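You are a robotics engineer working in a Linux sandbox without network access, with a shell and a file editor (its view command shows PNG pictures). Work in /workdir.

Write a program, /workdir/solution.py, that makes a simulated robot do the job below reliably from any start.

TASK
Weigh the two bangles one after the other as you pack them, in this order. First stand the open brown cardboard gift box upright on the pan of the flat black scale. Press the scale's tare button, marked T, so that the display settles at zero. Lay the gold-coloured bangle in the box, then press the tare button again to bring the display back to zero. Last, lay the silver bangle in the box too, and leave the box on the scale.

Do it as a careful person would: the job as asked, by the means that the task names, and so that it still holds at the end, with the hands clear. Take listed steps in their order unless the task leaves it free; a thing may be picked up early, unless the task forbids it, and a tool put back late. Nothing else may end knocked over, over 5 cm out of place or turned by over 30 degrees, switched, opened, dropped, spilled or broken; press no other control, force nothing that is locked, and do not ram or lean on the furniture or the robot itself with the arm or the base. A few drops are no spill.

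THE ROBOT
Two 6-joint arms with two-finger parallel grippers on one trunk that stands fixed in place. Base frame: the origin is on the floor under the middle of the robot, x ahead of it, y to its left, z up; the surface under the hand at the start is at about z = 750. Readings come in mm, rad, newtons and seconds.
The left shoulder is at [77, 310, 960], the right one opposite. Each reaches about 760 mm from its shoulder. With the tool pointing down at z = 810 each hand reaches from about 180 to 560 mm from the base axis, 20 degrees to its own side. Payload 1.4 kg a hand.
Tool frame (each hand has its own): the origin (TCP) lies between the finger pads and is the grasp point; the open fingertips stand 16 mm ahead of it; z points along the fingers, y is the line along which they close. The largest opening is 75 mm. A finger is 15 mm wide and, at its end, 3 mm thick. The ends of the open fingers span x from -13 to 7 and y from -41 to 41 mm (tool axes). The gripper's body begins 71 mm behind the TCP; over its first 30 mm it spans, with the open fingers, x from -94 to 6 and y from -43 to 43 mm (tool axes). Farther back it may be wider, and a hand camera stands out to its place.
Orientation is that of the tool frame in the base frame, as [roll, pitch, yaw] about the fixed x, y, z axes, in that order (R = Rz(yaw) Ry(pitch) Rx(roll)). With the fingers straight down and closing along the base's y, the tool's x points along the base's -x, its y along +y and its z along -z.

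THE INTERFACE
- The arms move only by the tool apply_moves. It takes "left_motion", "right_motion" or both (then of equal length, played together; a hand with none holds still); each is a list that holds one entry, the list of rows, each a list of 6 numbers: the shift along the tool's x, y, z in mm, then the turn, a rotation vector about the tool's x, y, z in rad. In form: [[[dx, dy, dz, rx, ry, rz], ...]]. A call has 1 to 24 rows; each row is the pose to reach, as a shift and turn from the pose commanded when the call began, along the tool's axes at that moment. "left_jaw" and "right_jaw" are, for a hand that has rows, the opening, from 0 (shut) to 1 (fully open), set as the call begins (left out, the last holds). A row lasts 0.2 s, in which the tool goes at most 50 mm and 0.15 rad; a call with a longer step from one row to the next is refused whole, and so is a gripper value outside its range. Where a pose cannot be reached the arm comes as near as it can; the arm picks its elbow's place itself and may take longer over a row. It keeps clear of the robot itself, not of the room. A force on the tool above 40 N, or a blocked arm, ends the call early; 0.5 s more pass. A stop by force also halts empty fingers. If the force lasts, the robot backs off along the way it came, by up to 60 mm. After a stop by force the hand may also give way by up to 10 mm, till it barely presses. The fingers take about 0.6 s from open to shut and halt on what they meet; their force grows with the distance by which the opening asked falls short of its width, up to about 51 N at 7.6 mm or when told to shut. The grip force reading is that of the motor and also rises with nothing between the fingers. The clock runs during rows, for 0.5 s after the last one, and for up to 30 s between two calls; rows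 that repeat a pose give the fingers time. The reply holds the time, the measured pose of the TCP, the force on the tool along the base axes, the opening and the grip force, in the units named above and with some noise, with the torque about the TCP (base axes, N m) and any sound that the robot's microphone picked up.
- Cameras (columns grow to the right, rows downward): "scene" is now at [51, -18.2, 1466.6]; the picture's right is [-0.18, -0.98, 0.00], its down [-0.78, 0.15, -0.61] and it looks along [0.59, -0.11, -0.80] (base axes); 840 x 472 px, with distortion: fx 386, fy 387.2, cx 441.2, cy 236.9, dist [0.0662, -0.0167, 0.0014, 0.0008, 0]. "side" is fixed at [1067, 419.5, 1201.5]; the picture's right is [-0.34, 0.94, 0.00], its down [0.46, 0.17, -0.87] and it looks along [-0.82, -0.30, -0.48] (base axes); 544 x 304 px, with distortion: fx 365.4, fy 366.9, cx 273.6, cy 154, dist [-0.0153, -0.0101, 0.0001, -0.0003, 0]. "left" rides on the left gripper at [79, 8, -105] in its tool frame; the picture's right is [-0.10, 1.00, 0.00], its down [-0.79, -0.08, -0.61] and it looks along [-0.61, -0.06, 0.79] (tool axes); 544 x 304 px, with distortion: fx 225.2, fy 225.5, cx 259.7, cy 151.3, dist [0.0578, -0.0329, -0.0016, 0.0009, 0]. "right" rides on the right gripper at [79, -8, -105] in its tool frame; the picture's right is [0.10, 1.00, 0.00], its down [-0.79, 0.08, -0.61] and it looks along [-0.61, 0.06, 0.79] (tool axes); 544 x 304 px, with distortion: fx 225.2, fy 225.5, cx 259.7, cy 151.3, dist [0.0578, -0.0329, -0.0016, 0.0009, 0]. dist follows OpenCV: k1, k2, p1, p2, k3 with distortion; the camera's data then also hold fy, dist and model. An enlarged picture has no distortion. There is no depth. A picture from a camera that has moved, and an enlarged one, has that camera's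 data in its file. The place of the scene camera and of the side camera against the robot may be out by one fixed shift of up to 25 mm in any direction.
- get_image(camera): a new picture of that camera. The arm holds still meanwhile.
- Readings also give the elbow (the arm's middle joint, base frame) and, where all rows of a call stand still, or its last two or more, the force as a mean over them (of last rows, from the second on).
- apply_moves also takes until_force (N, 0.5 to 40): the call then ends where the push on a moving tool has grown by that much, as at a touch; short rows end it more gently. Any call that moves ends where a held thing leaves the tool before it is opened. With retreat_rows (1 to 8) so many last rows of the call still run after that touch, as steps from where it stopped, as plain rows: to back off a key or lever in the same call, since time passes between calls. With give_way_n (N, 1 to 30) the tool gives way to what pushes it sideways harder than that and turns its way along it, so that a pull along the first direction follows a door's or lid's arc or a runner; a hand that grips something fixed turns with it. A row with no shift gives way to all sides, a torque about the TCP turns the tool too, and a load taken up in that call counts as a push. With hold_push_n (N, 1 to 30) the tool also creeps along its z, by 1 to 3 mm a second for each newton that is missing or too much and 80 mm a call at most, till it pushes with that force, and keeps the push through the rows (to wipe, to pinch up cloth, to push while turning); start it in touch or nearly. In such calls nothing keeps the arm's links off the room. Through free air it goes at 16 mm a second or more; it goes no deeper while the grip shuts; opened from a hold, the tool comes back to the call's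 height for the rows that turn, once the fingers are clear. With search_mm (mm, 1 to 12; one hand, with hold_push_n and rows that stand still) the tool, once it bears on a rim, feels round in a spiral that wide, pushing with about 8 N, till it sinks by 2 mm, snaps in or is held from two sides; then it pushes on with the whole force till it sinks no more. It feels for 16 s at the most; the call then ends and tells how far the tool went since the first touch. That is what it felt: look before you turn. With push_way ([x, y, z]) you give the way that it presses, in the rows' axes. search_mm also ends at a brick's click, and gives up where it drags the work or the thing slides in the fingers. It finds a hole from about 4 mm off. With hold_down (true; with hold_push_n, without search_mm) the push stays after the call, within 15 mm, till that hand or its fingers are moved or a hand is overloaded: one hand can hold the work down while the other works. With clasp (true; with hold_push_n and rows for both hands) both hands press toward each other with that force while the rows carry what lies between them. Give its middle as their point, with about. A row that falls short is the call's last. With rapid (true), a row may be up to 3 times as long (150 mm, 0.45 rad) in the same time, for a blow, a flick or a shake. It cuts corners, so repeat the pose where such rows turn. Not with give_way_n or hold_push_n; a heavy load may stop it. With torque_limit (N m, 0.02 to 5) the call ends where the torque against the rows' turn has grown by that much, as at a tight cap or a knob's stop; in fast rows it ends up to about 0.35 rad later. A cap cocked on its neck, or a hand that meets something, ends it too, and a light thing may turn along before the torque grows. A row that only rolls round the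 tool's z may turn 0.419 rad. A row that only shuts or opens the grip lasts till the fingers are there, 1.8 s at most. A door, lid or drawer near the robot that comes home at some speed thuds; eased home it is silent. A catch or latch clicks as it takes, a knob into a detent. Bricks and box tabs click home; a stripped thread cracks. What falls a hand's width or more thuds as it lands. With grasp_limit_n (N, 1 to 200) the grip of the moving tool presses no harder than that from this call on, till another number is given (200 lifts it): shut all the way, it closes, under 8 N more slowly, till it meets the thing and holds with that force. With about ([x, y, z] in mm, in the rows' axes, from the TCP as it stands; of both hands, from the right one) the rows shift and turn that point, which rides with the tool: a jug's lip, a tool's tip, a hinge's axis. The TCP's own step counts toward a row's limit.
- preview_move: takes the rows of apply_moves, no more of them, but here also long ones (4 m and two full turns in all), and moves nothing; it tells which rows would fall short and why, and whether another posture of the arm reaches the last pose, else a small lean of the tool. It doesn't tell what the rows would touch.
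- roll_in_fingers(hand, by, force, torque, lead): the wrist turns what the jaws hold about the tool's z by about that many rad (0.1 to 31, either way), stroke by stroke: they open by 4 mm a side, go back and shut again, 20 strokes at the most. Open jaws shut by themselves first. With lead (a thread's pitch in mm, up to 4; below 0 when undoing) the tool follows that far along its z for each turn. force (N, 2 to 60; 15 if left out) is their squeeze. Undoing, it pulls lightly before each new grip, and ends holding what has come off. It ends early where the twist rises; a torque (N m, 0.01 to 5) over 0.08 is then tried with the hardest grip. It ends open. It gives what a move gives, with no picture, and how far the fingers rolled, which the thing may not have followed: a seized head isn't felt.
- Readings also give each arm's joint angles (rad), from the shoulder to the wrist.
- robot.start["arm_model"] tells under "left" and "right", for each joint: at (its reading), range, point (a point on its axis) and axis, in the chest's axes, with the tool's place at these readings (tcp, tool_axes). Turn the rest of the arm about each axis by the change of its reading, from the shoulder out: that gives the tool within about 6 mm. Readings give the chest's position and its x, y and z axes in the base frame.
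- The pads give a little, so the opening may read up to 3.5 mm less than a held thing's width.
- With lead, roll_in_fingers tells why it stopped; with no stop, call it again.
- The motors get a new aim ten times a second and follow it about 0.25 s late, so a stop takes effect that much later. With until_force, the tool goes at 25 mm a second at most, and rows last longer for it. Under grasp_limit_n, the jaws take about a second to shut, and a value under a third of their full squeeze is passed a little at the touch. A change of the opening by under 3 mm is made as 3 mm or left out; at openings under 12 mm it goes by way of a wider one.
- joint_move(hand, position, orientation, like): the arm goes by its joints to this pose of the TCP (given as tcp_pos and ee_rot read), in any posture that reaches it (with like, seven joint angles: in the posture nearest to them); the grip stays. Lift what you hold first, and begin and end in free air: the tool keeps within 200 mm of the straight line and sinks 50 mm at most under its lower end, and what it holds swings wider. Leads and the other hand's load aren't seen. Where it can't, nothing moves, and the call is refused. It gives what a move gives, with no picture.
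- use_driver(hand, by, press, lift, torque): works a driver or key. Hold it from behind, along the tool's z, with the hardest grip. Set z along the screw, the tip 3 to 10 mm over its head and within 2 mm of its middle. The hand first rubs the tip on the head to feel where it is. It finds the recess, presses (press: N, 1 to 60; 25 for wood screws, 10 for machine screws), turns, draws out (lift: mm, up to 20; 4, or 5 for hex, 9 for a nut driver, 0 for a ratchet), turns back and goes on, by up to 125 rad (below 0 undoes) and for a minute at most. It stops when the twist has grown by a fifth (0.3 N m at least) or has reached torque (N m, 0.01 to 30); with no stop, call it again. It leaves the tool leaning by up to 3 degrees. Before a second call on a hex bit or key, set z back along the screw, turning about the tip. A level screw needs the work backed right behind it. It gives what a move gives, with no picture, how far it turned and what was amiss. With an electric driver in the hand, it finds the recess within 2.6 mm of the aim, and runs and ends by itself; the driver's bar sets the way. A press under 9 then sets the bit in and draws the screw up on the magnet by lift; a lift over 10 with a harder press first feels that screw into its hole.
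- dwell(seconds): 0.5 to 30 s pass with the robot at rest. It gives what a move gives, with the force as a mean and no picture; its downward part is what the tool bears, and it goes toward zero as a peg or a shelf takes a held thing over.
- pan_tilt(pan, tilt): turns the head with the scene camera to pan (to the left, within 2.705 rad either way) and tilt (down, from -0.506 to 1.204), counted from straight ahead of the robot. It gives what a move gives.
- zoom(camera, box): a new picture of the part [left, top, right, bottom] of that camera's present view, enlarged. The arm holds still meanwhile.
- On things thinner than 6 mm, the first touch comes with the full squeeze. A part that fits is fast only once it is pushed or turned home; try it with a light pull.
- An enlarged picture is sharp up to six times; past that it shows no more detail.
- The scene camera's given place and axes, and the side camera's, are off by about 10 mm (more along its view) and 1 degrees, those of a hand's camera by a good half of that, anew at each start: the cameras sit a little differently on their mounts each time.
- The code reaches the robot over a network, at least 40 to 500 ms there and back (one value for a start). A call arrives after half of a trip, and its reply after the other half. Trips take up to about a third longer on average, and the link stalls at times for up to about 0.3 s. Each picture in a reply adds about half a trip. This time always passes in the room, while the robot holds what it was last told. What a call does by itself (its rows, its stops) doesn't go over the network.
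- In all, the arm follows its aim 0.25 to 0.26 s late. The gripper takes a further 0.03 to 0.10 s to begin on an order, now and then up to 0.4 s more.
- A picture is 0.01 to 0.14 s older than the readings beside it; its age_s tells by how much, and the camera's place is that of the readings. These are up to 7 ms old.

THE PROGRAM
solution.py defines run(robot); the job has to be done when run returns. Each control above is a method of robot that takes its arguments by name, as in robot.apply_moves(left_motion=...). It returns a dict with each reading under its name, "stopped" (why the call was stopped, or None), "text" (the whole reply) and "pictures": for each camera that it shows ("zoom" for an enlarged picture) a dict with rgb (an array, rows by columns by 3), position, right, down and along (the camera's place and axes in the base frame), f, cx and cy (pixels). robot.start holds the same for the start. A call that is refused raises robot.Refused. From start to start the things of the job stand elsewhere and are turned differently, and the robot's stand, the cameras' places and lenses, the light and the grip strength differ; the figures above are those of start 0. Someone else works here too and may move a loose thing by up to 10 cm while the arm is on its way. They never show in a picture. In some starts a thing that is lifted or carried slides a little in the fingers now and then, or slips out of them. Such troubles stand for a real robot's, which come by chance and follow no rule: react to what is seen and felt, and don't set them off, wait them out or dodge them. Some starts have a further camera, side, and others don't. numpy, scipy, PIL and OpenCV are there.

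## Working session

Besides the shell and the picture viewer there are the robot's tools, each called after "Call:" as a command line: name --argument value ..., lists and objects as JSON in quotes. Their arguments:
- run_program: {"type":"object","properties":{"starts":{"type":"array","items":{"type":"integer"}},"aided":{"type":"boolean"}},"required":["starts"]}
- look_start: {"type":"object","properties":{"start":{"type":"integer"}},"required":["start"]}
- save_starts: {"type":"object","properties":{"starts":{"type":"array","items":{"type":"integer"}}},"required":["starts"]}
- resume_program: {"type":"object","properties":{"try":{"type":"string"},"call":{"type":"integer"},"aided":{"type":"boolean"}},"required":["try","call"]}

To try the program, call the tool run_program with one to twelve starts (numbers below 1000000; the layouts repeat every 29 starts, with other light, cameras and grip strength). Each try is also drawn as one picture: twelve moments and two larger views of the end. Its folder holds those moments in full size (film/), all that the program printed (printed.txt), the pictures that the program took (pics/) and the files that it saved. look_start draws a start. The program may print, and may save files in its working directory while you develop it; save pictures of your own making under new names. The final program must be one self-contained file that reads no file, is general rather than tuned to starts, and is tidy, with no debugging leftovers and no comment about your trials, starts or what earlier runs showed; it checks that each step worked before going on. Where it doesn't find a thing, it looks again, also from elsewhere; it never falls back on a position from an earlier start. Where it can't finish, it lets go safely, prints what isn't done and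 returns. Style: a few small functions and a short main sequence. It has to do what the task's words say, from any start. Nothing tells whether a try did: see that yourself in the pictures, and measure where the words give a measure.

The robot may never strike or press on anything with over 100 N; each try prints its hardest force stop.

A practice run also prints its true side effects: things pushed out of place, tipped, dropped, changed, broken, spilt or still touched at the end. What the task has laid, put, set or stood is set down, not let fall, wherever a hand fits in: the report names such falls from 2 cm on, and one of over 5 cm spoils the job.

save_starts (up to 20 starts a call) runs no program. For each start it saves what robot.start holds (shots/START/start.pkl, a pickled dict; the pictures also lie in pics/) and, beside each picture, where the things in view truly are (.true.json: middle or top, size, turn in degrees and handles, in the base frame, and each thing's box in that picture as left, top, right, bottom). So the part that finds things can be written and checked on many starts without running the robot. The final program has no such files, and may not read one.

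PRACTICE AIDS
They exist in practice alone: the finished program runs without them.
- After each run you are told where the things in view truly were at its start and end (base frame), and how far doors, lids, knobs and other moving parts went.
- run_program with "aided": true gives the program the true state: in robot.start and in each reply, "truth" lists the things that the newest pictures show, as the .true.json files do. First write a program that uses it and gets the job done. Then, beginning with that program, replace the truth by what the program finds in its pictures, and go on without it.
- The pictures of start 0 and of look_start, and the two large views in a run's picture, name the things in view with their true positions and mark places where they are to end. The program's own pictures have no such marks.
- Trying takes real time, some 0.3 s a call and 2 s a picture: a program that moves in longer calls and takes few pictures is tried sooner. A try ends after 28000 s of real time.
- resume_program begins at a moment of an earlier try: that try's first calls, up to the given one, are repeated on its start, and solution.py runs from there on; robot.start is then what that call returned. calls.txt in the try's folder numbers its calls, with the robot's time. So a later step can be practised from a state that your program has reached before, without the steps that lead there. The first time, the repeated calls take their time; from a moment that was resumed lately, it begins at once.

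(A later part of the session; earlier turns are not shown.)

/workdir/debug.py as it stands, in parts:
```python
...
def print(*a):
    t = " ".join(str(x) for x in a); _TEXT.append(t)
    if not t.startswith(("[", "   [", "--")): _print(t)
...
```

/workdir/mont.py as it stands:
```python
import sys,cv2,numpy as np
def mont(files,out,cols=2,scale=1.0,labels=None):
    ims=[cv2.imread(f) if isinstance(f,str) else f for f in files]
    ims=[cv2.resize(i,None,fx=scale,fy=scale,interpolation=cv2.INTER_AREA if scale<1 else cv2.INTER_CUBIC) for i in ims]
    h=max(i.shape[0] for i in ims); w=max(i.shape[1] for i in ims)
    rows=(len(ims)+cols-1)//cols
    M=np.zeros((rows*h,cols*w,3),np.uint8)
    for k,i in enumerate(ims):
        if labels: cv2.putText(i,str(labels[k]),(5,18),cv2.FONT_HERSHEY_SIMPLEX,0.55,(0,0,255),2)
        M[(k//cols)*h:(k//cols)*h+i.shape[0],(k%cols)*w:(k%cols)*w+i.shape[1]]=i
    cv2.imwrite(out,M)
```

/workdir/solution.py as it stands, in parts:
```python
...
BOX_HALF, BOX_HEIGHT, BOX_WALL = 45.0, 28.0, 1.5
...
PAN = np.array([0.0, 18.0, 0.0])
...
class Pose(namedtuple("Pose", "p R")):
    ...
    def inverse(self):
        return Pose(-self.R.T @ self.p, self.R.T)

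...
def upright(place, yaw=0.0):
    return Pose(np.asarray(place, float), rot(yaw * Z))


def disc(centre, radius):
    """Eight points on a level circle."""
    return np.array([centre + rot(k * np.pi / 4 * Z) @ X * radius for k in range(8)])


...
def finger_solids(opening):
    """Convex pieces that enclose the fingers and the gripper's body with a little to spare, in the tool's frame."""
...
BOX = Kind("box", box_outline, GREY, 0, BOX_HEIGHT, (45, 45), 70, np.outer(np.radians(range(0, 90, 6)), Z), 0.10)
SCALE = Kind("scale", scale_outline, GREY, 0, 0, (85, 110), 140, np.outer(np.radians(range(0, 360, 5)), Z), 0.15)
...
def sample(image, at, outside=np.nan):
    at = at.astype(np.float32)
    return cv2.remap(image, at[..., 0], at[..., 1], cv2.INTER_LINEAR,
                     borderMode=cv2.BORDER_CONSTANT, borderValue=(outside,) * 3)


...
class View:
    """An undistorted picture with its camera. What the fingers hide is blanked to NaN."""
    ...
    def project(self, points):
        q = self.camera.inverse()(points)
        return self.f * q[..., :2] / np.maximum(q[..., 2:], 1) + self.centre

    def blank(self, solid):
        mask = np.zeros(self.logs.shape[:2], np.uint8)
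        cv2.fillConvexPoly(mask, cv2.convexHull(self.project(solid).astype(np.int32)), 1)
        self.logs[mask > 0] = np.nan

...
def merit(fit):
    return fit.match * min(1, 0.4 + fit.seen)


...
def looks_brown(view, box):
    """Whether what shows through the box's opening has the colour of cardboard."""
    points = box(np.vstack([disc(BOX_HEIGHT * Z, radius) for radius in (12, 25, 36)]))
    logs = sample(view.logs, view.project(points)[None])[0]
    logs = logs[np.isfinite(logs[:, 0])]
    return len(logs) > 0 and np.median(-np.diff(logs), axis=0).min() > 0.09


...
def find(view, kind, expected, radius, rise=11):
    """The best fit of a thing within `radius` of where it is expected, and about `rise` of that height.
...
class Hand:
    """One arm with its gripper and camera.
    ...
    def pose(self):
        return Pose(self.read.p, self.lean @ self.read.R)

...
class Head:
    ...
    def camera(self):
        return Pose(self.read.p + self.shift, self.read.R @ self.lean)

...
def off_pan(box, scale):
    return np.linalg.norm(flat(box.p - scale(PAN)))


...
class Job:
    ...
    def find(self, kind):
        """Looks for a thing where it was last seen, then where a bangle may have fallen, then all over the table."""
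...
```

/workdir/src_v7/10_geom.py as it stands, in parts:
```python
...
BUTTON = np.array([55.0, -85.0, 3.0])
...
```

View /workdir/v/chk048.png

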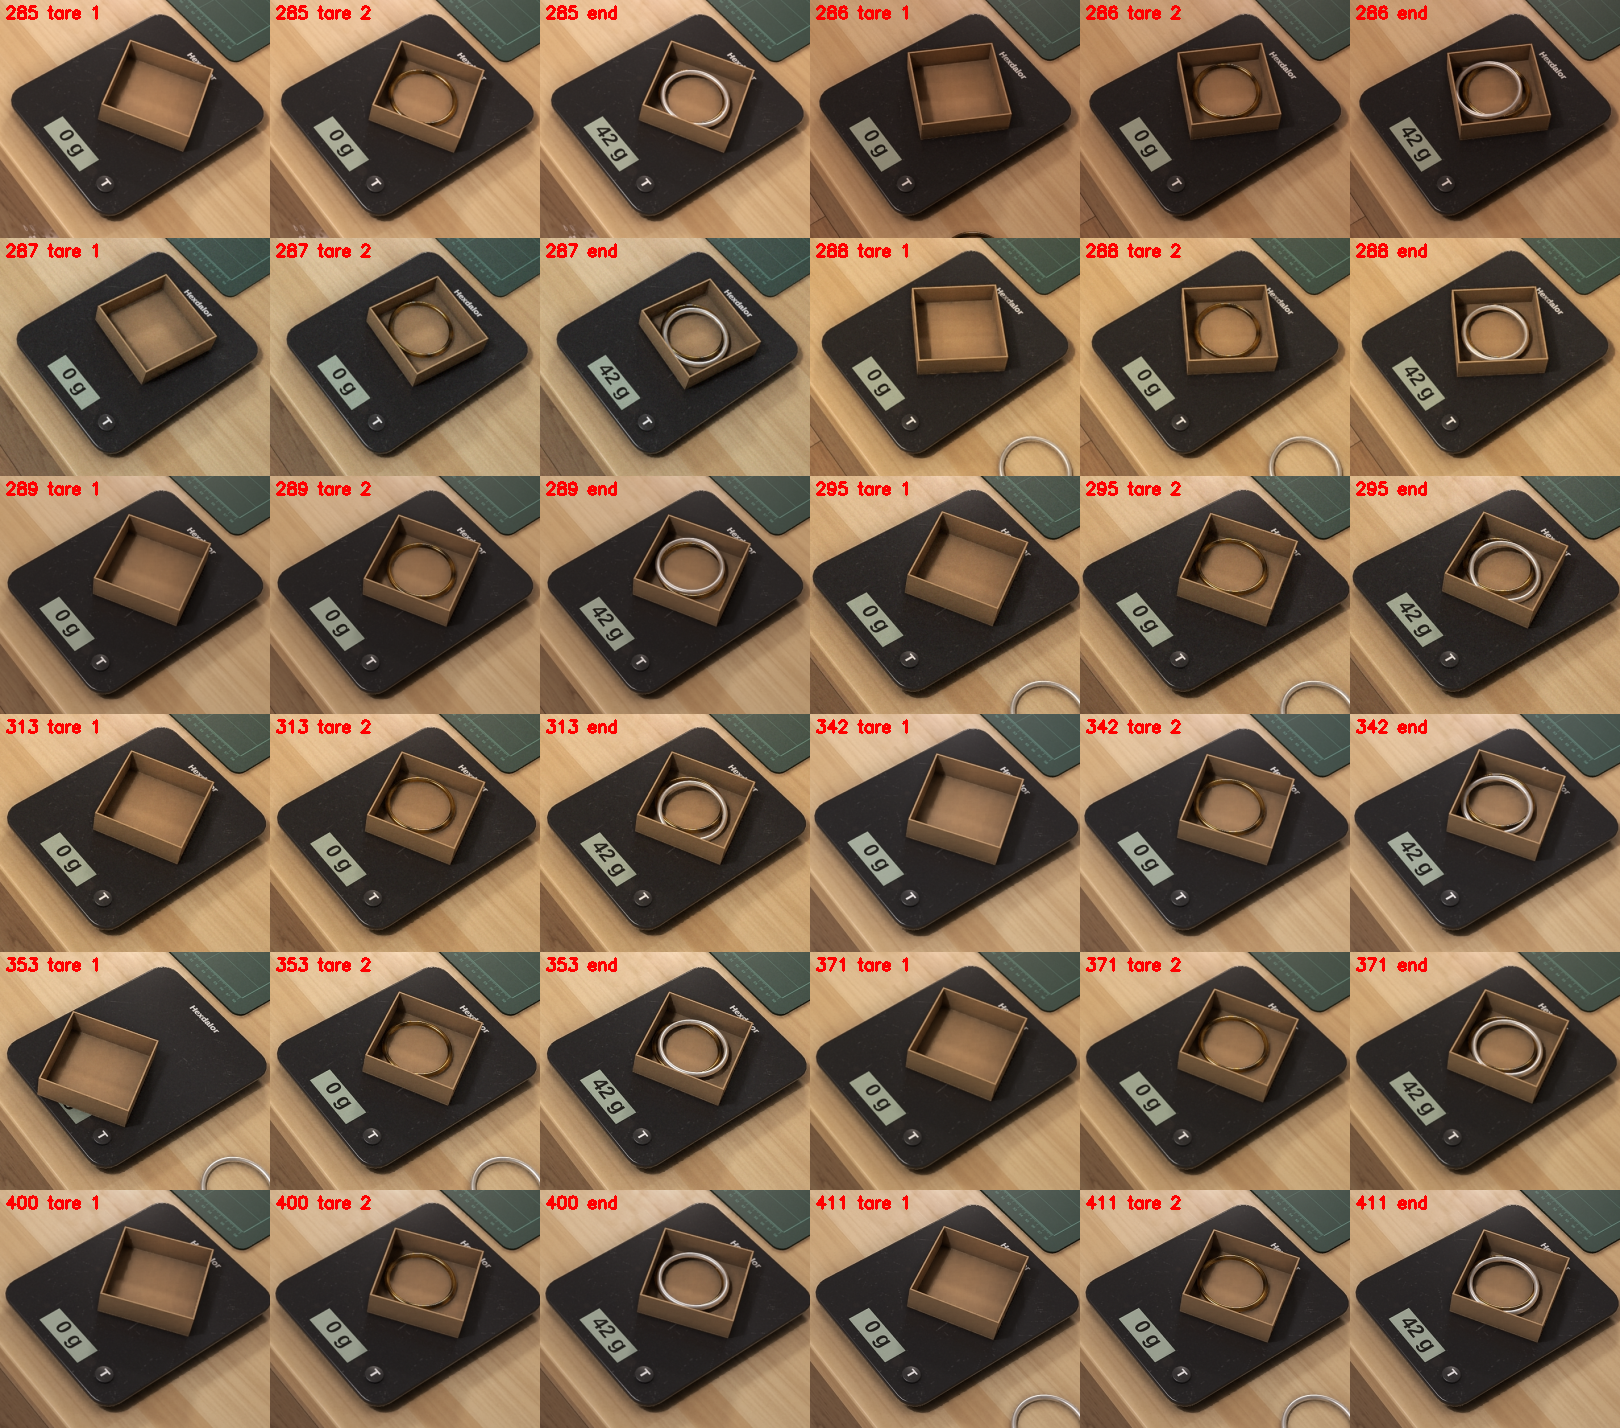

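View /workdir/v/z353.png

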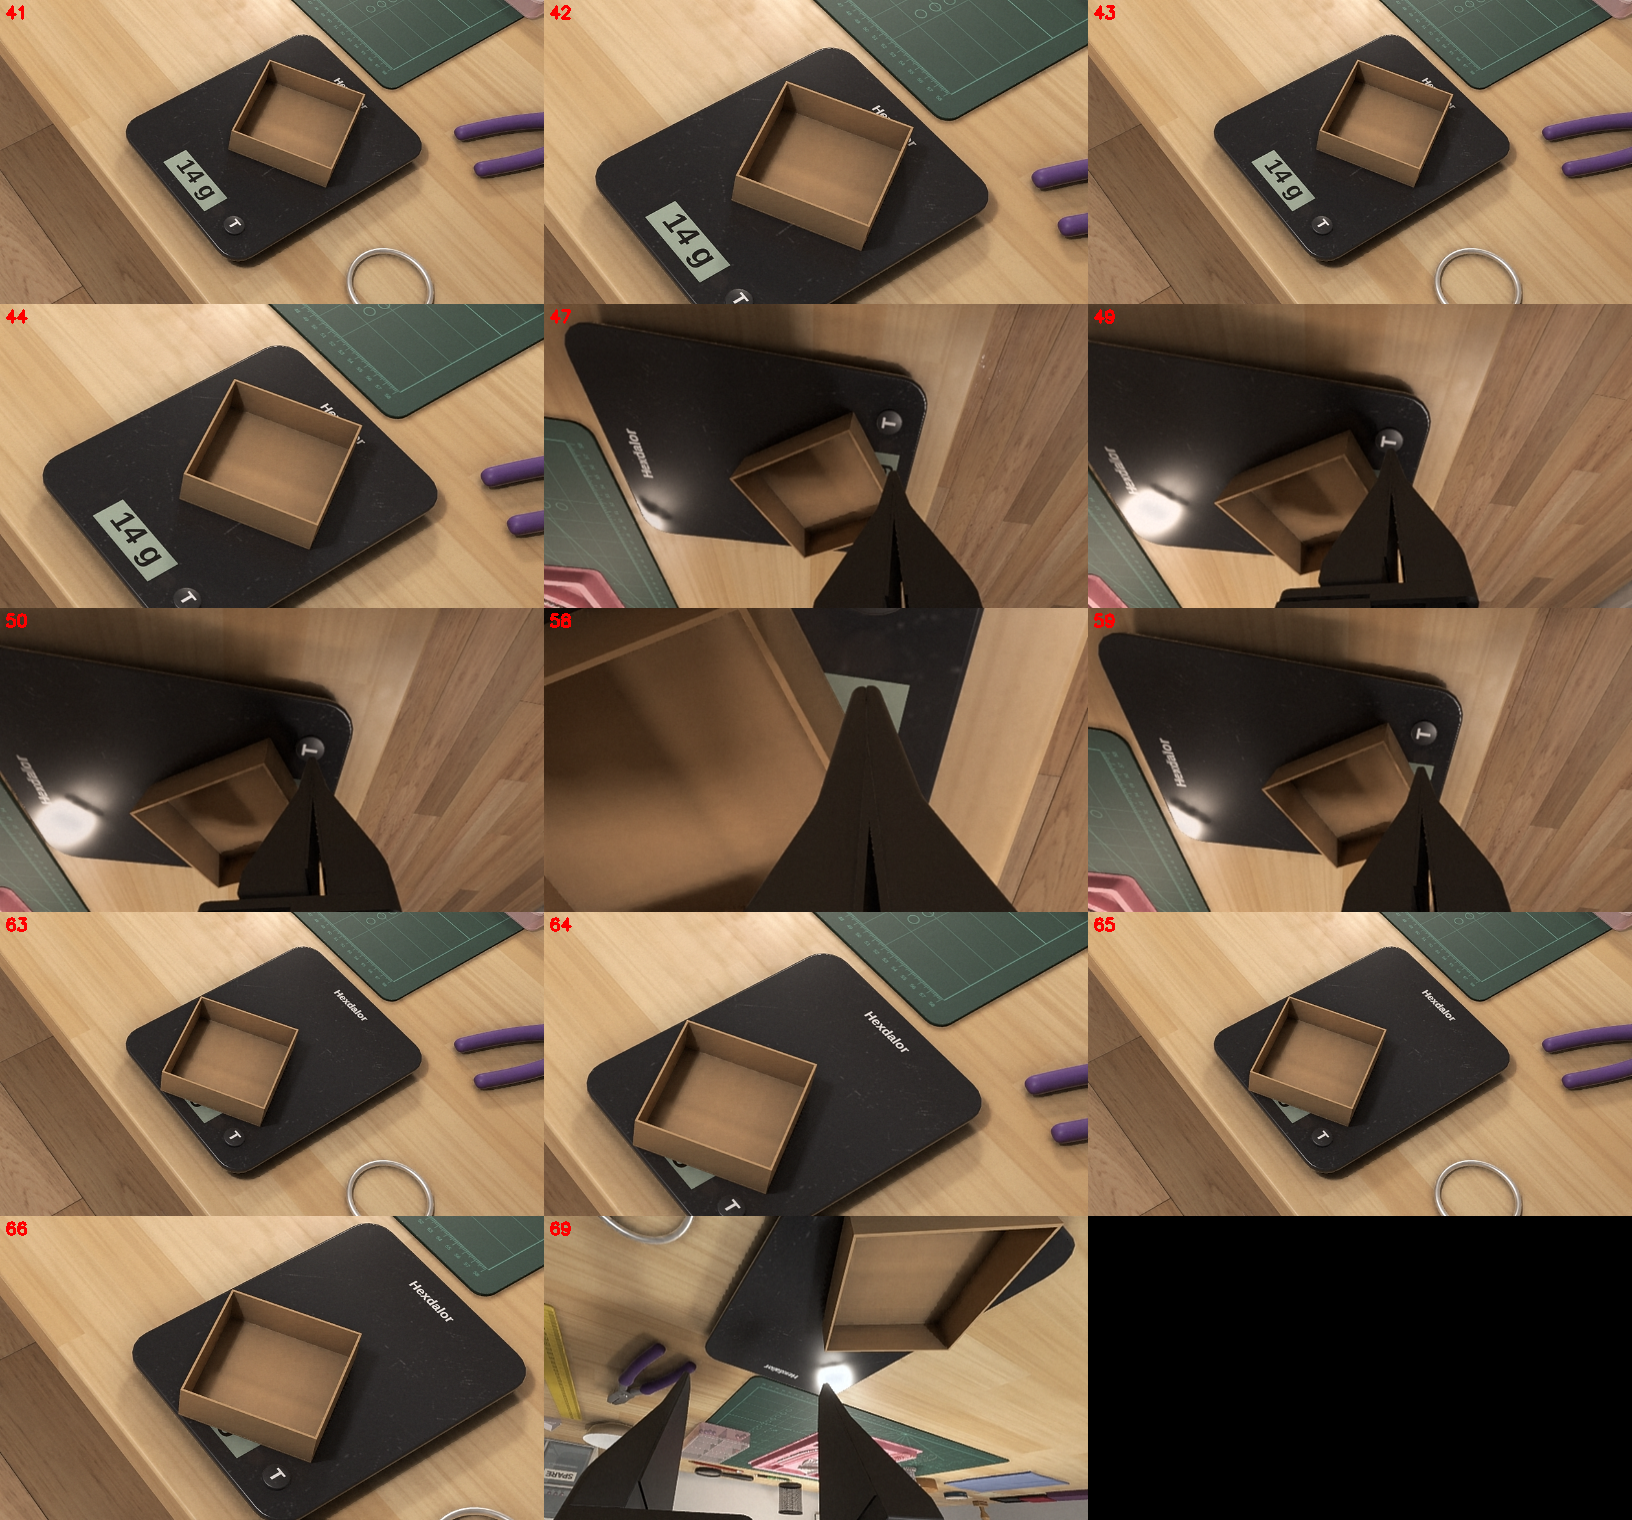

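```bash
cd /workdir && cat > t41.py <<'EOF'
import glob,json,cv2,sys,numpy as np
from mont import mont
def zooms(run):
    calls=[l.split()[3] for l in open(run+'/calls.txt') if l.split() and l.split()[0].isdigit()]
    pics=sorted(glob.glob(run+'/pics/*_zoom.png')); return calls,dict(zip([i+1 for i,c in enumerate(calls) if c=='zoom'],pics))
ims=[];lab=[]
c,z=zooms('runs/048_start353')
for i in z:
    if 110<=i<=116: ims.append(cv2.resize(cv2.imread(z[i]),(320,180))); lab.append(f'353 {i}')
c,z=zooms('runs/048_start288')
for i in z:
    if i>8 and json.load(open(z[i][:-3]+'json'))['position'][2]<1300: ims.append(cv2.resize(cv2.imread(z[i]),(320,180))); lab.append(f'288 {i}')
mont(ims,'v/s.png',cols=5,labels=lab); print(len(ims))
EOF
python3 t41.py
cat > t42.py <<'EOF'
import glob,json,cv2,sys,numpy as np
from solution import *
from t41 import zooms
np.set_printoptions(precision=1,suppress=True)
def load(p):
    d=json.load(open(p[:-3]+'json')); d['rgb']=cv2.imread(p)[...,::-1].copy(); return d
c,z=zooms('runs/048_start353')
for i in (47,49,50):
    v=View(load(z[i]))
    s=find(v,SCALE,upright([573,-7,768],np.radians(-135)),50,rise=21)
    b=find(v,BOX,upright(s.pose(PAN)-9*Z),100)
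    print(i,'scale',round(s.match,2),s.pose.p,'box',round(b.match,2),round(b.seen,2),b.pose.p,'off',off_pan(b.pose,s.pose).round(),'brown at pan',looks_brown(v,upright(s.pose(PAN))))
EOF
python3 t42.py
```

```text
48
48
47 scale 0.61 [571.7 -13.6 775.3] box 0.75 1.19 [541.7  21.8 773. ] off 64.0 brown at pan False
49 scale 0.47 [569.8 -13.6 777.6] box 0.65 1.18 [541.5  24.4 772.3] off 65.0 brown at pan False
50 scale 0.48 [569.8 -13.6 777.6] box 0.65 1.18 [541.1  24.3 772.6] off 65.0 brown at pan False
```

View /workdir/v/s.png

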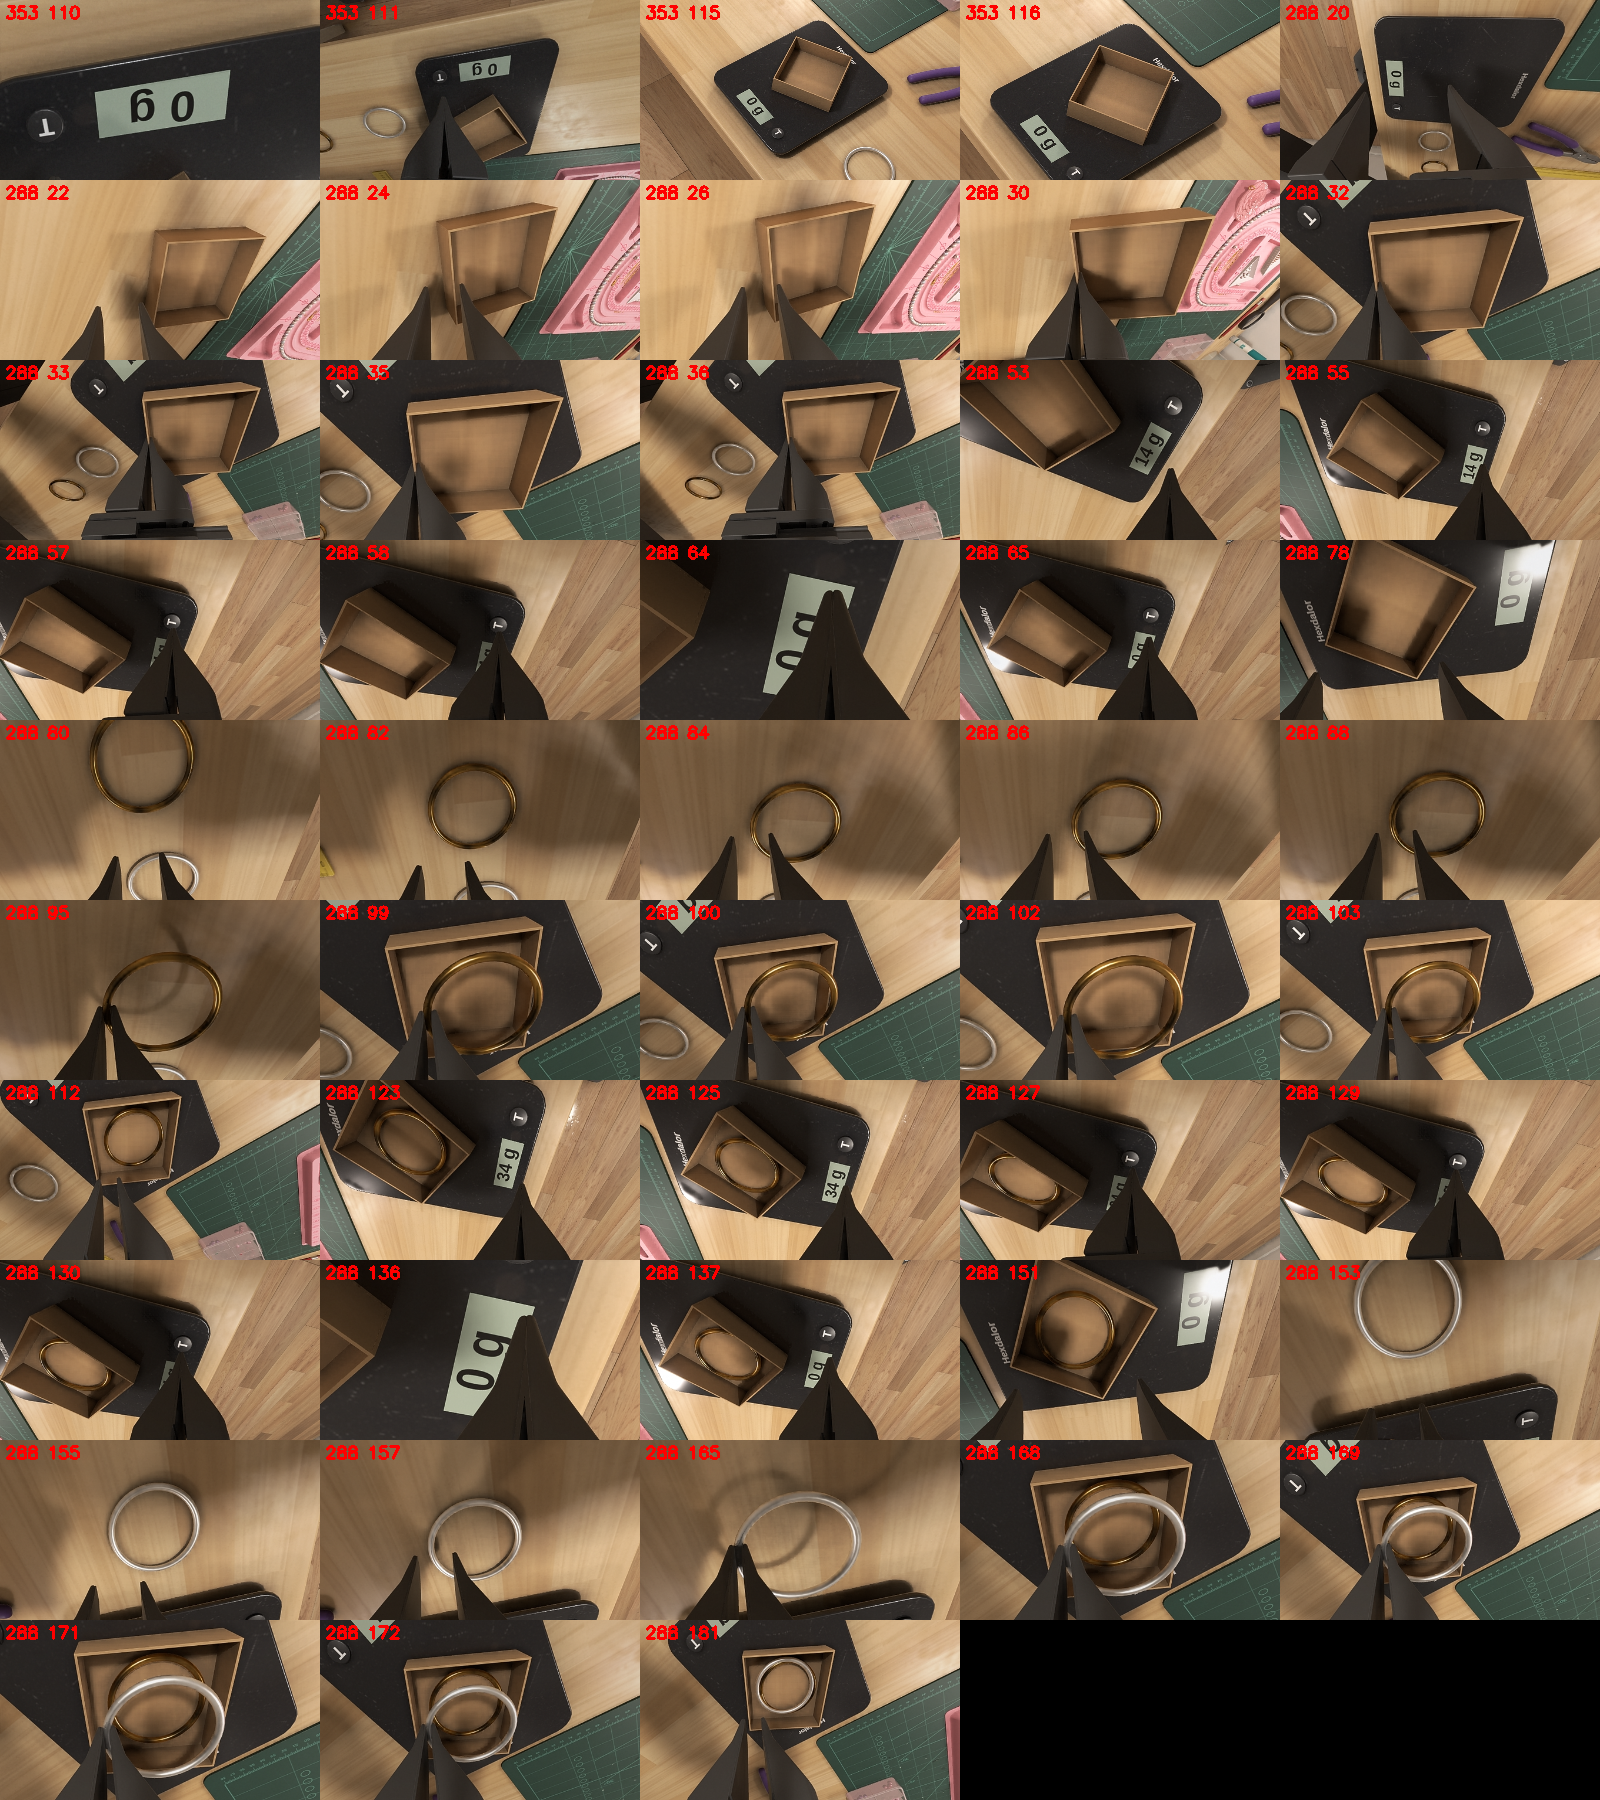

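```bash
cd /workdir && ls shots/5/pics | head -20 && python3 -c "
import json,glob
d=json.load(open(glob.glob('shots/5/pics/*scene.true.json')[0])); print(str(d)[:900])"
cat > t43.py <<'EOF'
import glob,json,cv2,sys,pickle,numpy as np
from multiprocessing import Pool
from solution import *
np.set_printoptions(precision=2,suppress=True)
def zooms(run):
    calls=[l.split()[3] for l in open(run+'/calls.txt') if l.split() and l.split()[0].isdigit()]
    pics=sorted(glob.glob(run+'/pics/*_zoom.png')); return calls,dict(zip([i+1 for i,c in enumerate(calls) if c=='zoom'],pics))
def load(p):
    d=json.load(open(p[:-3]+'json')); d['rgb']=cv2.imread(p)[...,::-1].copy(); return d
S=pickle.load(open('shots/0/start.pkl','rb'))
class R: start=S
MOUNT={s:Hand(R,s).mount for s in ('left','right')}
def true_scale(start):
    for f in glob.glob(f'shots/{start%29}/pics/*.true.json'):
        d=json.load(open(f)); d=d if isinstance(d,list) else d.get('things',d.get('truth'))
        for t in d:
            if t['name']=='kitchen scale': return upright([*t['middle'][:2],768],np.radians(t.get('turn',t.get('turned',0))))
def one(job):
    run,i,p=job; pic=load(p); v=View(pic)
    for m in MOUNT.values():
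        for solid in finger_solids(0): v.blank((v.camera@m.inverse())(solid))
    s=find(v,SCALE,true_scale(int(run.split('start')[1])),50,rise=21)
    b=find(v,BOX,upright(s.pose(PAN)-9*Z),100)
    pts=upright(s.pose(PAN))(np.vstack([disc(BOX_HEIGHT*Z,r) for r in (12,25,36)]))
    logs=sample(v.logs,v.project(pts)[None])[0]; logs=logs[np.isfinite(logs[:,0])]
    col=np.median(-np.diff(logs),axis=0).min() if len(logs) else np.nan
    return f"{run[5:]} {i} scale {merit(s):.2f} box {merit(b):.2f} seen {b.seen:.2f} off {off_pan(b.pose,s.pose):.0f} pts {len(logs)} brown {col:.2f}"
if __name__=='__main__':
    jobs=[]
    for run in sorted(glob.glob('runs/04[678]_start*')):
        c,z=zooms(run)
        for d,k in enumerate(c):
            if k=='dwell': i=max(j for j in z if j<=d); jobs.append((run,i,z[i]))
    c,z=zooms('runs/046_start265'); jobs.append(('runs/046_start265',54,z[54]))
    with Pool(4) as P: print('\n'.join(P.map(one,jobs)))
EOF
```

```text
000_left.json
000_left.png
000_left.true.json
000_right.json
000_right.png
000_right.true.json
000_scene.json
000_scene.png
000_scene.true.json
000_side.json
000_side.png
000_side.true.json
{'time_s': 0.0, 'things': [{'name': 'gift box', 'centre': [612.0, 165.0, 764.0], 'size': [90.0, 90.0, 28.0], 'yaw': -43.0, 'tilt': 0, 'foot_top_z': [750.0, 778.0], 'box': [343, 232, 390, 273]}, {'name': 'kitchen scale pan', 'top': [585.0, -20.0, 768.0], 'size': [146.0, 140.0], 'yaw': -135.0}, {'name': 'kitchen scale tare button', 'centre': [473.0, 15.0, 769.0], 'handles': [[473.0, 15.0, 771.0]], 'moves': 'slides', 'axis': [0.0, 0.0, -1.0], 'now': -0.0, 'shut_open': [0.0, 2.0], 'box': [418, 287, 424, 293]}, {'name': 'brass bangle', 'centre': [360.0, -234.0, 752.0], 'size': [74.0, 74.0, 7.0], 'yaw': 126.0, 'tilt': 0, 'foot_top_z': [749.0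, 756.0], 'box': [512, 316, 544, 344]}, {'name': 'gift box', 'top': [612.0, 165.0, 751.0], 'size': [84.0, 84.0], 'yaw': -43.0}, {'name': 'silver bangle', 'centre': [453.0, -117.0, 752.0], 'size': [74.0, 74.0, 7.0], 'yaw': 17.0, 'tilt': 0, 'foot_top_z': [749
```

```bash
cd /workdir && sed -i "s/t\['middle'\]/t['centre']/; s/t.get('turn',t.get('turned',0))/t['yaw']/" t43.py && time python3 t43.py
```

```text
046_start261 58 scale 0.91 box 0.43 seen 1.18 off 96 pts 14 brown 0.29
046_start261 118 scale 0.88 box 0.82 seen 0.61 off 4 pts 14 brown 0.27
046_start262 50 scale 0.83 box 0.86 seen 1.02 off 1 pts 24 brown 0.25
046_start262 112 scale 0.85 box 0.87 seen 1.06 off 4 pts 24 brown 0.29
046_start263 53 scale 0.90 box 0.91 seen 0.90 off 6 pts 23 brown 0.27
046_start263 120 scale 0.87 box 0.92 seen 0.94 off 8 pts 23 brown 0.27
046_start264 50 scale 0.97 box 0.90 seen 0.57 off 3 pts 12 brown 0.34
046_start264 107 scale 0.97 box 0.86 seen 0.57 off 5 pts 12 brown 0.33
046_start265 98 scale 0.93 box 0.89 seen 0.56 off 4 pts 14 brown 0.22
046_start265 160 scale 0.50 box 0.62 seen 1.18 off 53 pts 16 brown 0.20
046_start266 51 scale 0.84 box 0.93 seen 1.18 off 5 pts 24 brown 0.28
046_start266 106 scale 0.85 box 0.91 seen 1.17 off 8 pts 24 brown 0.26
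046_start267 55 scale 0.88 box 0.44 seen 0.80 off 30 pts 20 brown 0.25
046_start267 112 scale 0.88 box 0.42 seen 0.77 off 26 pts 20 brown 0.25
046_start268 54 scale 0.95 box 0.38 seen 1.09 off 103 pts 9 brown 0.24
046_start268 113 scale 0.95 box 0.38 seen 1.06 off 104 pts 10 brown 0.24
046_start269 55 scale 0.94 box 0.71 seen 0.51 off 7 pts 12 brown 0.28
046_start269 113 scale 0.92 box 0.73 seen 0.55 off 8 pts 12 brown 0.28
046_start270 51 scale 0.92 box 0.82 seen 0.59 off 3 pts 16 brown 0.30
046_start270 111 scale 0.92 box 0.82 seen 0.60 off 4 pts 18 brown 0.28
046_start271 50 scale 0.75 box 0.89 seen 0.99 off 4 pts 24 brown 0.30
046_start271 117 scale 0.80 box 0.88 seen 0.99 off 4 pts 24 brown 0.31
046_start272 49 scale 0.89 box 0.83 seen 0.67 off 1 pts 18 brown 0.27
046_start272 118 scale 0.93 box 0.85 seen 0.67 off 3 pts 18 brown 0.27
047_start273 52 scale 0.93 box 0.45 seen 0.71 off 28 pts 14 brown 0.29
047_start273 119 scale 0.93 box 0.42 seen 0.76 off 19 pts 14 brown 0.28
047_start274 57 scale 0.49 box 0.94 seen 1.18 off 7 pts 24 brown 0.25
047_start274 125 scale 0.44 box 0.56 seen 1.18 off 35 pts 24 brown 0.26
047_start275 51 scale 0.93 box 0.88 seen 0.95 off 3 pts 24 brown 0.25
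047_start275 114 scale 0.92 box 0.91 seen 0.98 off 4 pts 24 brown 0.30
047_start276 51 scale 0.66 box 0.91 seen 1.11 off 5 pts 24 brown 0.30
047_start276 109 scale 0.65 box 0.93 seen 1.11 off 6 pts 24 brown 0.29
047_start277 53 scale 0.72 box 0.89 seen 1.14 off 8 pts 24 brown 0.28
047_start277 117 scale 0.77 box 0.90 seen 1.12 off 4 pts 24 brown 0.29
047_start278 55 scale 0.93 box 0.89 seen 1.00 off 6 pts 24 brown 0.34
047_start278 114 scale 0.91 box 0.91 seen 1.03 off 7 pts 24 brown 0.34
047_start279 50 scale 0.95 box 0.91 seen 0.98 off 5 pts 24 brown 0.24
047_start279 108 scale 0.97 box 0.93 seen 0.95 off 7 pts 24 brown 0.24
047_start280 52 scale 0.78 box 0.92 seen 1.00 off 6 pts 24 brown 0.28
047_start280 114 scale 0.83 box 0.94 seen 1.04 off 8 pts 24 brown 0.25
047_start281 54 scale 0.74 box 0.93 seen 1.03 off 2 pts 24 brown 0.24
047_start281 113 scale 0.49 box 0.90 seen 1.01 off 10 pts 24 brown 0.26
047_start282 52 scale 0.91 box 0.40 seen 0.81 off 26 pts 14 brown 0.26
047_start282 112 scale 0.92 box 0.72 seen 0.59 off 9 pts 14 brown 0.27
047_start283 51 scale 0.76 box 0.84 seen 1.05 off 3 pts 24 brown 0.28
047_start283 111 scale 0.76 box 0.87 seen 1.08 off 5 pts 24 brown 0.31
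047_start284 57 scale 0.65 box 0.84 seen 1.18 off 1 pts 24 brown 0.28
047_start284 76 scale 0.97 box 0.95 seen 0.57 off 4 pts 12 brown 0.24
047_start284 134 scale 0.78 box 0.91 seen 1.13 off 7 pts 24 brown 0.26
048_start285 56 scale 0.92 box 0.87 seen 0.55 off 5 pts 12 brown 0.32
048_start285 117 scale 0.94 box 0.84 seen 0.53 off 6 pts 12 brown 0.30
048_start286 54 scale 0.94 box 0.89 seen 0.94 off 2 pts 23 brown 0.29
048_start286 117 scale 0.94 box 0.91 seen 0.97 off 2 pts 24 brown 0.30
048_start287 57 scale 0.90 box 0.56 seen 0.72 off 23 pts 14 brown 0.25
048_start287 113 scale 0.94 box 0.57 seen 0.69 off 20 pts 14 brown 0.25
048_start288 58 scale 0.49 box 0.83 seen 1.13 off 6 pts 24 brown 0.28
048_start288 130 scale 0.42 box 0.59 seen 1.15 off 17 pts 24 brown 0.27
048_start289 50 scale 0.81 box 0.90 seen 0.86 off 5 pts 22 brown 0.26
048_start289 108 scale 0.80 box 0.90 seen 0.85 off 5 pts 22 brown 0.25
048_start295 58 scale 0.72 box 0.90 seen 1.18 off 4 pts 24 brown 0.31
048_start295 118 scale 0.87 box 0.92 seen 1.19 off 5 pts 24 brown 0.30
048_start313 50 scale 0.82 box 0.91 seen 0.98 off 6 pts 24 brown 0.28
048_start313 107 scale 0.82 box 0.92 seen 0.97 off 7 pts 24 brown 0.27
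048_start342 54 scale 0.86 box 0.90 seen 0.98 off 7 pts 24 brown 0.27
048_start342 111 scale 0.86 box 0.92 seen 0.96 off 8 pts 24 brown 0.25
048_start353 50 scale 0.67 box 0.50 seen 0.92 off 92 pts 24 brown 0.08
048_start353 104 scale 0.93 box 0.89 seen 0.61 off 4 pts 14 brown 0.25
048_start353 160 scale 0.78 box 0.93 seen 1.18 off 5 pts 24 brown 0.30
048_start371 55 scale 0.92 box 0.91 seen 0.98 off 6 pts 24 brown 0.29
048_start371 112 scale 0.97 box 0.94 seen 0.94 off 8 pts 24 brown 0.28
048_start400 59 scale 0.92 box 0.87 seen 0.61 off 3 pts 12 brown 0.34
048_start400 116 scale 0.94 box 0.81 seen 0.57 off 4 pts 14 brown 0.33
048_start411 57 scale 0.64 box 0.92 seen 1.18 off 3 pts 24 brown 0.25
048_start411 116 scale 0.66 box 0.92 seen 1.18 off 5 pts 24 brown 0.23
046_start265 54 scale 0.54 box 0.90 seen 0.78 off 53 pts 24 brown 0.12
real	1m57.742s
user	3m33.590s
sys	0m0.464s
```

```bash
cd /workdir && cat > t44.py <<'EOF'
from t43 import *
def colour(v,pts):
    logs=sample(v.logs,v.project(pts)[None])[0]; logs=logs[np.isfinite(logs[:,0])]
    return (np.median(logs,axis=0) if len(logs) else np.full(3,np.nan)),len(logs)
def one(job):
    tag,run,i,p=job; v=View(load(p))
    for m in MOUNT.values():
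        for solid in finger_solids(75 if tag=='empty' else 0): v.blank((v.camera@m.inverse())(solid))
    s=find(v,SCALE,true_scale(int(run.split('start')[1])),50,rise=21)
    a,n=colour(v,s.pose(PAN+np.vstack([disc(BOX_HEIGHT*Z,r) for r in (12,25,36)])))
    b,m=colour(v,s.pose(disc(BUTTON*[1,1,0],18)))
    d=a-b
    return tag,run[5:],i,merit(s),n,m,d[0],d[0]-d[2]
if __name__=='__main__':
    jobs=[]
    for run in sorted(glob.glob('runs/04[678]_start*')):
        c,z=zooms(run)
        for d,k in enumerate(c):
            if k=='dwell': i=max(j for j in z if j<=d); jobs.append(('moved' if (run[-3:],i)==('353',50) else 'box',run,i,z[i]))
        i=[j for j in z if j>17 and json.load(open(z[j][:-3]+'json'))['position'][2]<1300 and json.load(open(z[j][:-3]+'json'))['f']<500]
        jobs.append(('empty',run,i[0],z[i[0]]))
    c,z=zooms('runs/046_start265'); jobs+=[('moved','runs/046_start265',k,z[k]) for k in (51,54)]
    c,z=zooms('runs/048_start353'); jobs+=[('moved','runs/048_start353',k,z[k]) for k in (47,59)]
    with Pool(4) as P: r=P.map(one,jobs)
    for tag in ('box','moved','empty'):
        rows=[x for x in r if x[0]==tag and (tag!='empty' or x[3]>.6)]
        print(tag,len(rows),'min pts',min(x[4] for x in rows),min(x[5] for x in rows))
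        print('  red    ',np.sort([x[6] for x in rows])); print('  red-blue',np.sort([x[7] for x in rows]))
EOF
time python3 t44.py
```

```text
box 73 min pts 10 6
  red     [0.08 0.69 0.73 0.79 0.81 0.81 0.82 0.82 0.83 0.83 0.86 0.87 0.88 0.88
 0.88 0.88 0.89 0.89 0.89 0.89 0.9  0.91 0.91 0.91 0.91 0.91 0.92 0.92
 0.93 0.94 0.95 0.96 0.96 0.97 0.97 0.98 0.98 0.98 0.98 0.98 0.99 1.
 1.   1.01 1.01 1.02 1.02 1.03 1.03 1.04 1.04 1.04 1.06 1.06 1.06 1.06
 1.07 1.07 1.08 1.09 1.1  1.1  1.11 1.11 1.14 1.15 1.17 1.18 1.19 1.2
 1.21 1.21 1.3 ]
  red-blue [0.18 0.26 0.29 0.3  0.32 0.32 0.36 0.41 0.41 0.44 0.44 0.45 0.45 0.46
 0.47 0.47 0.47 0.48 0.5  0.5  0.5  0.5  0.51 0.51 0.51 0.52 0.52 0.52
 0.53 0.53 0.53 0.54 0.54 0.54 0.54 0.54 0.54 0.54 0.54 0.55 0.55 0.55
 0.55 0.55 0.56 0.56 0.56 0.57 0.57 0.57 0.57 0.57 0.57 0.58 0.58 0.58
 0.58 0.59 0.6  0.61 0.61 0.61 0.61 0.62 0.62 0.62 0.64 0.65 0.67 0.69
 0.7  0.72 0.72]
moved 5 min pts 24 6
  red     [0.1  0.41 0.52 0.53 1.07]
  red-blue [0.07 0.1  0.18 0.26 0.42]
empty 36 min pts 14 0
  red     [-0.29 -0.25 -0.22 -0.12 -0.08 -0.01 -0.01  0.02  0.02  0.03  0.04  0.05
  0.09  0.1   0.18  0.2   0.2   0.28  0.85  0.87   nan   nan   nan   nan
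   nan   nan   nan   nan   nan   nan   nan   nan   nan   nan   nan   nan]
  red-blue [-0.01 -0.01 -0.01  0.    0.01  0.02  0.02  0.02  0.02  0.03  0.04  0.04
  0.04  0.05  0.05  0.05  0.05  0.05  0.07  0.07   nan   nan   nan   nan
   nan   nan   nan   nan   nan   nan   nan   nan   nan   nan   nan   nan]
real	1m14.495s
user	2m14.145s
sys	0m0.539s
```

```bash
cd /workdir && cmp solution.py final_v4.py && for r in runs/04[678]_start*; do cmp -s solution.py $r/solution.py || echo differs $r; done; cat runs/04[678]_start*/printed.txt | sort | uniq -c; python3 -m py_compile solution.py && echo ok
```

```text
     36 Done: both bangles are weighed and lie in the box on the scale.
      1 Setback: the box has been moved
      1 Setback: the box was moved during the tare
      1 Setback: the display isn't at zero
ok
```

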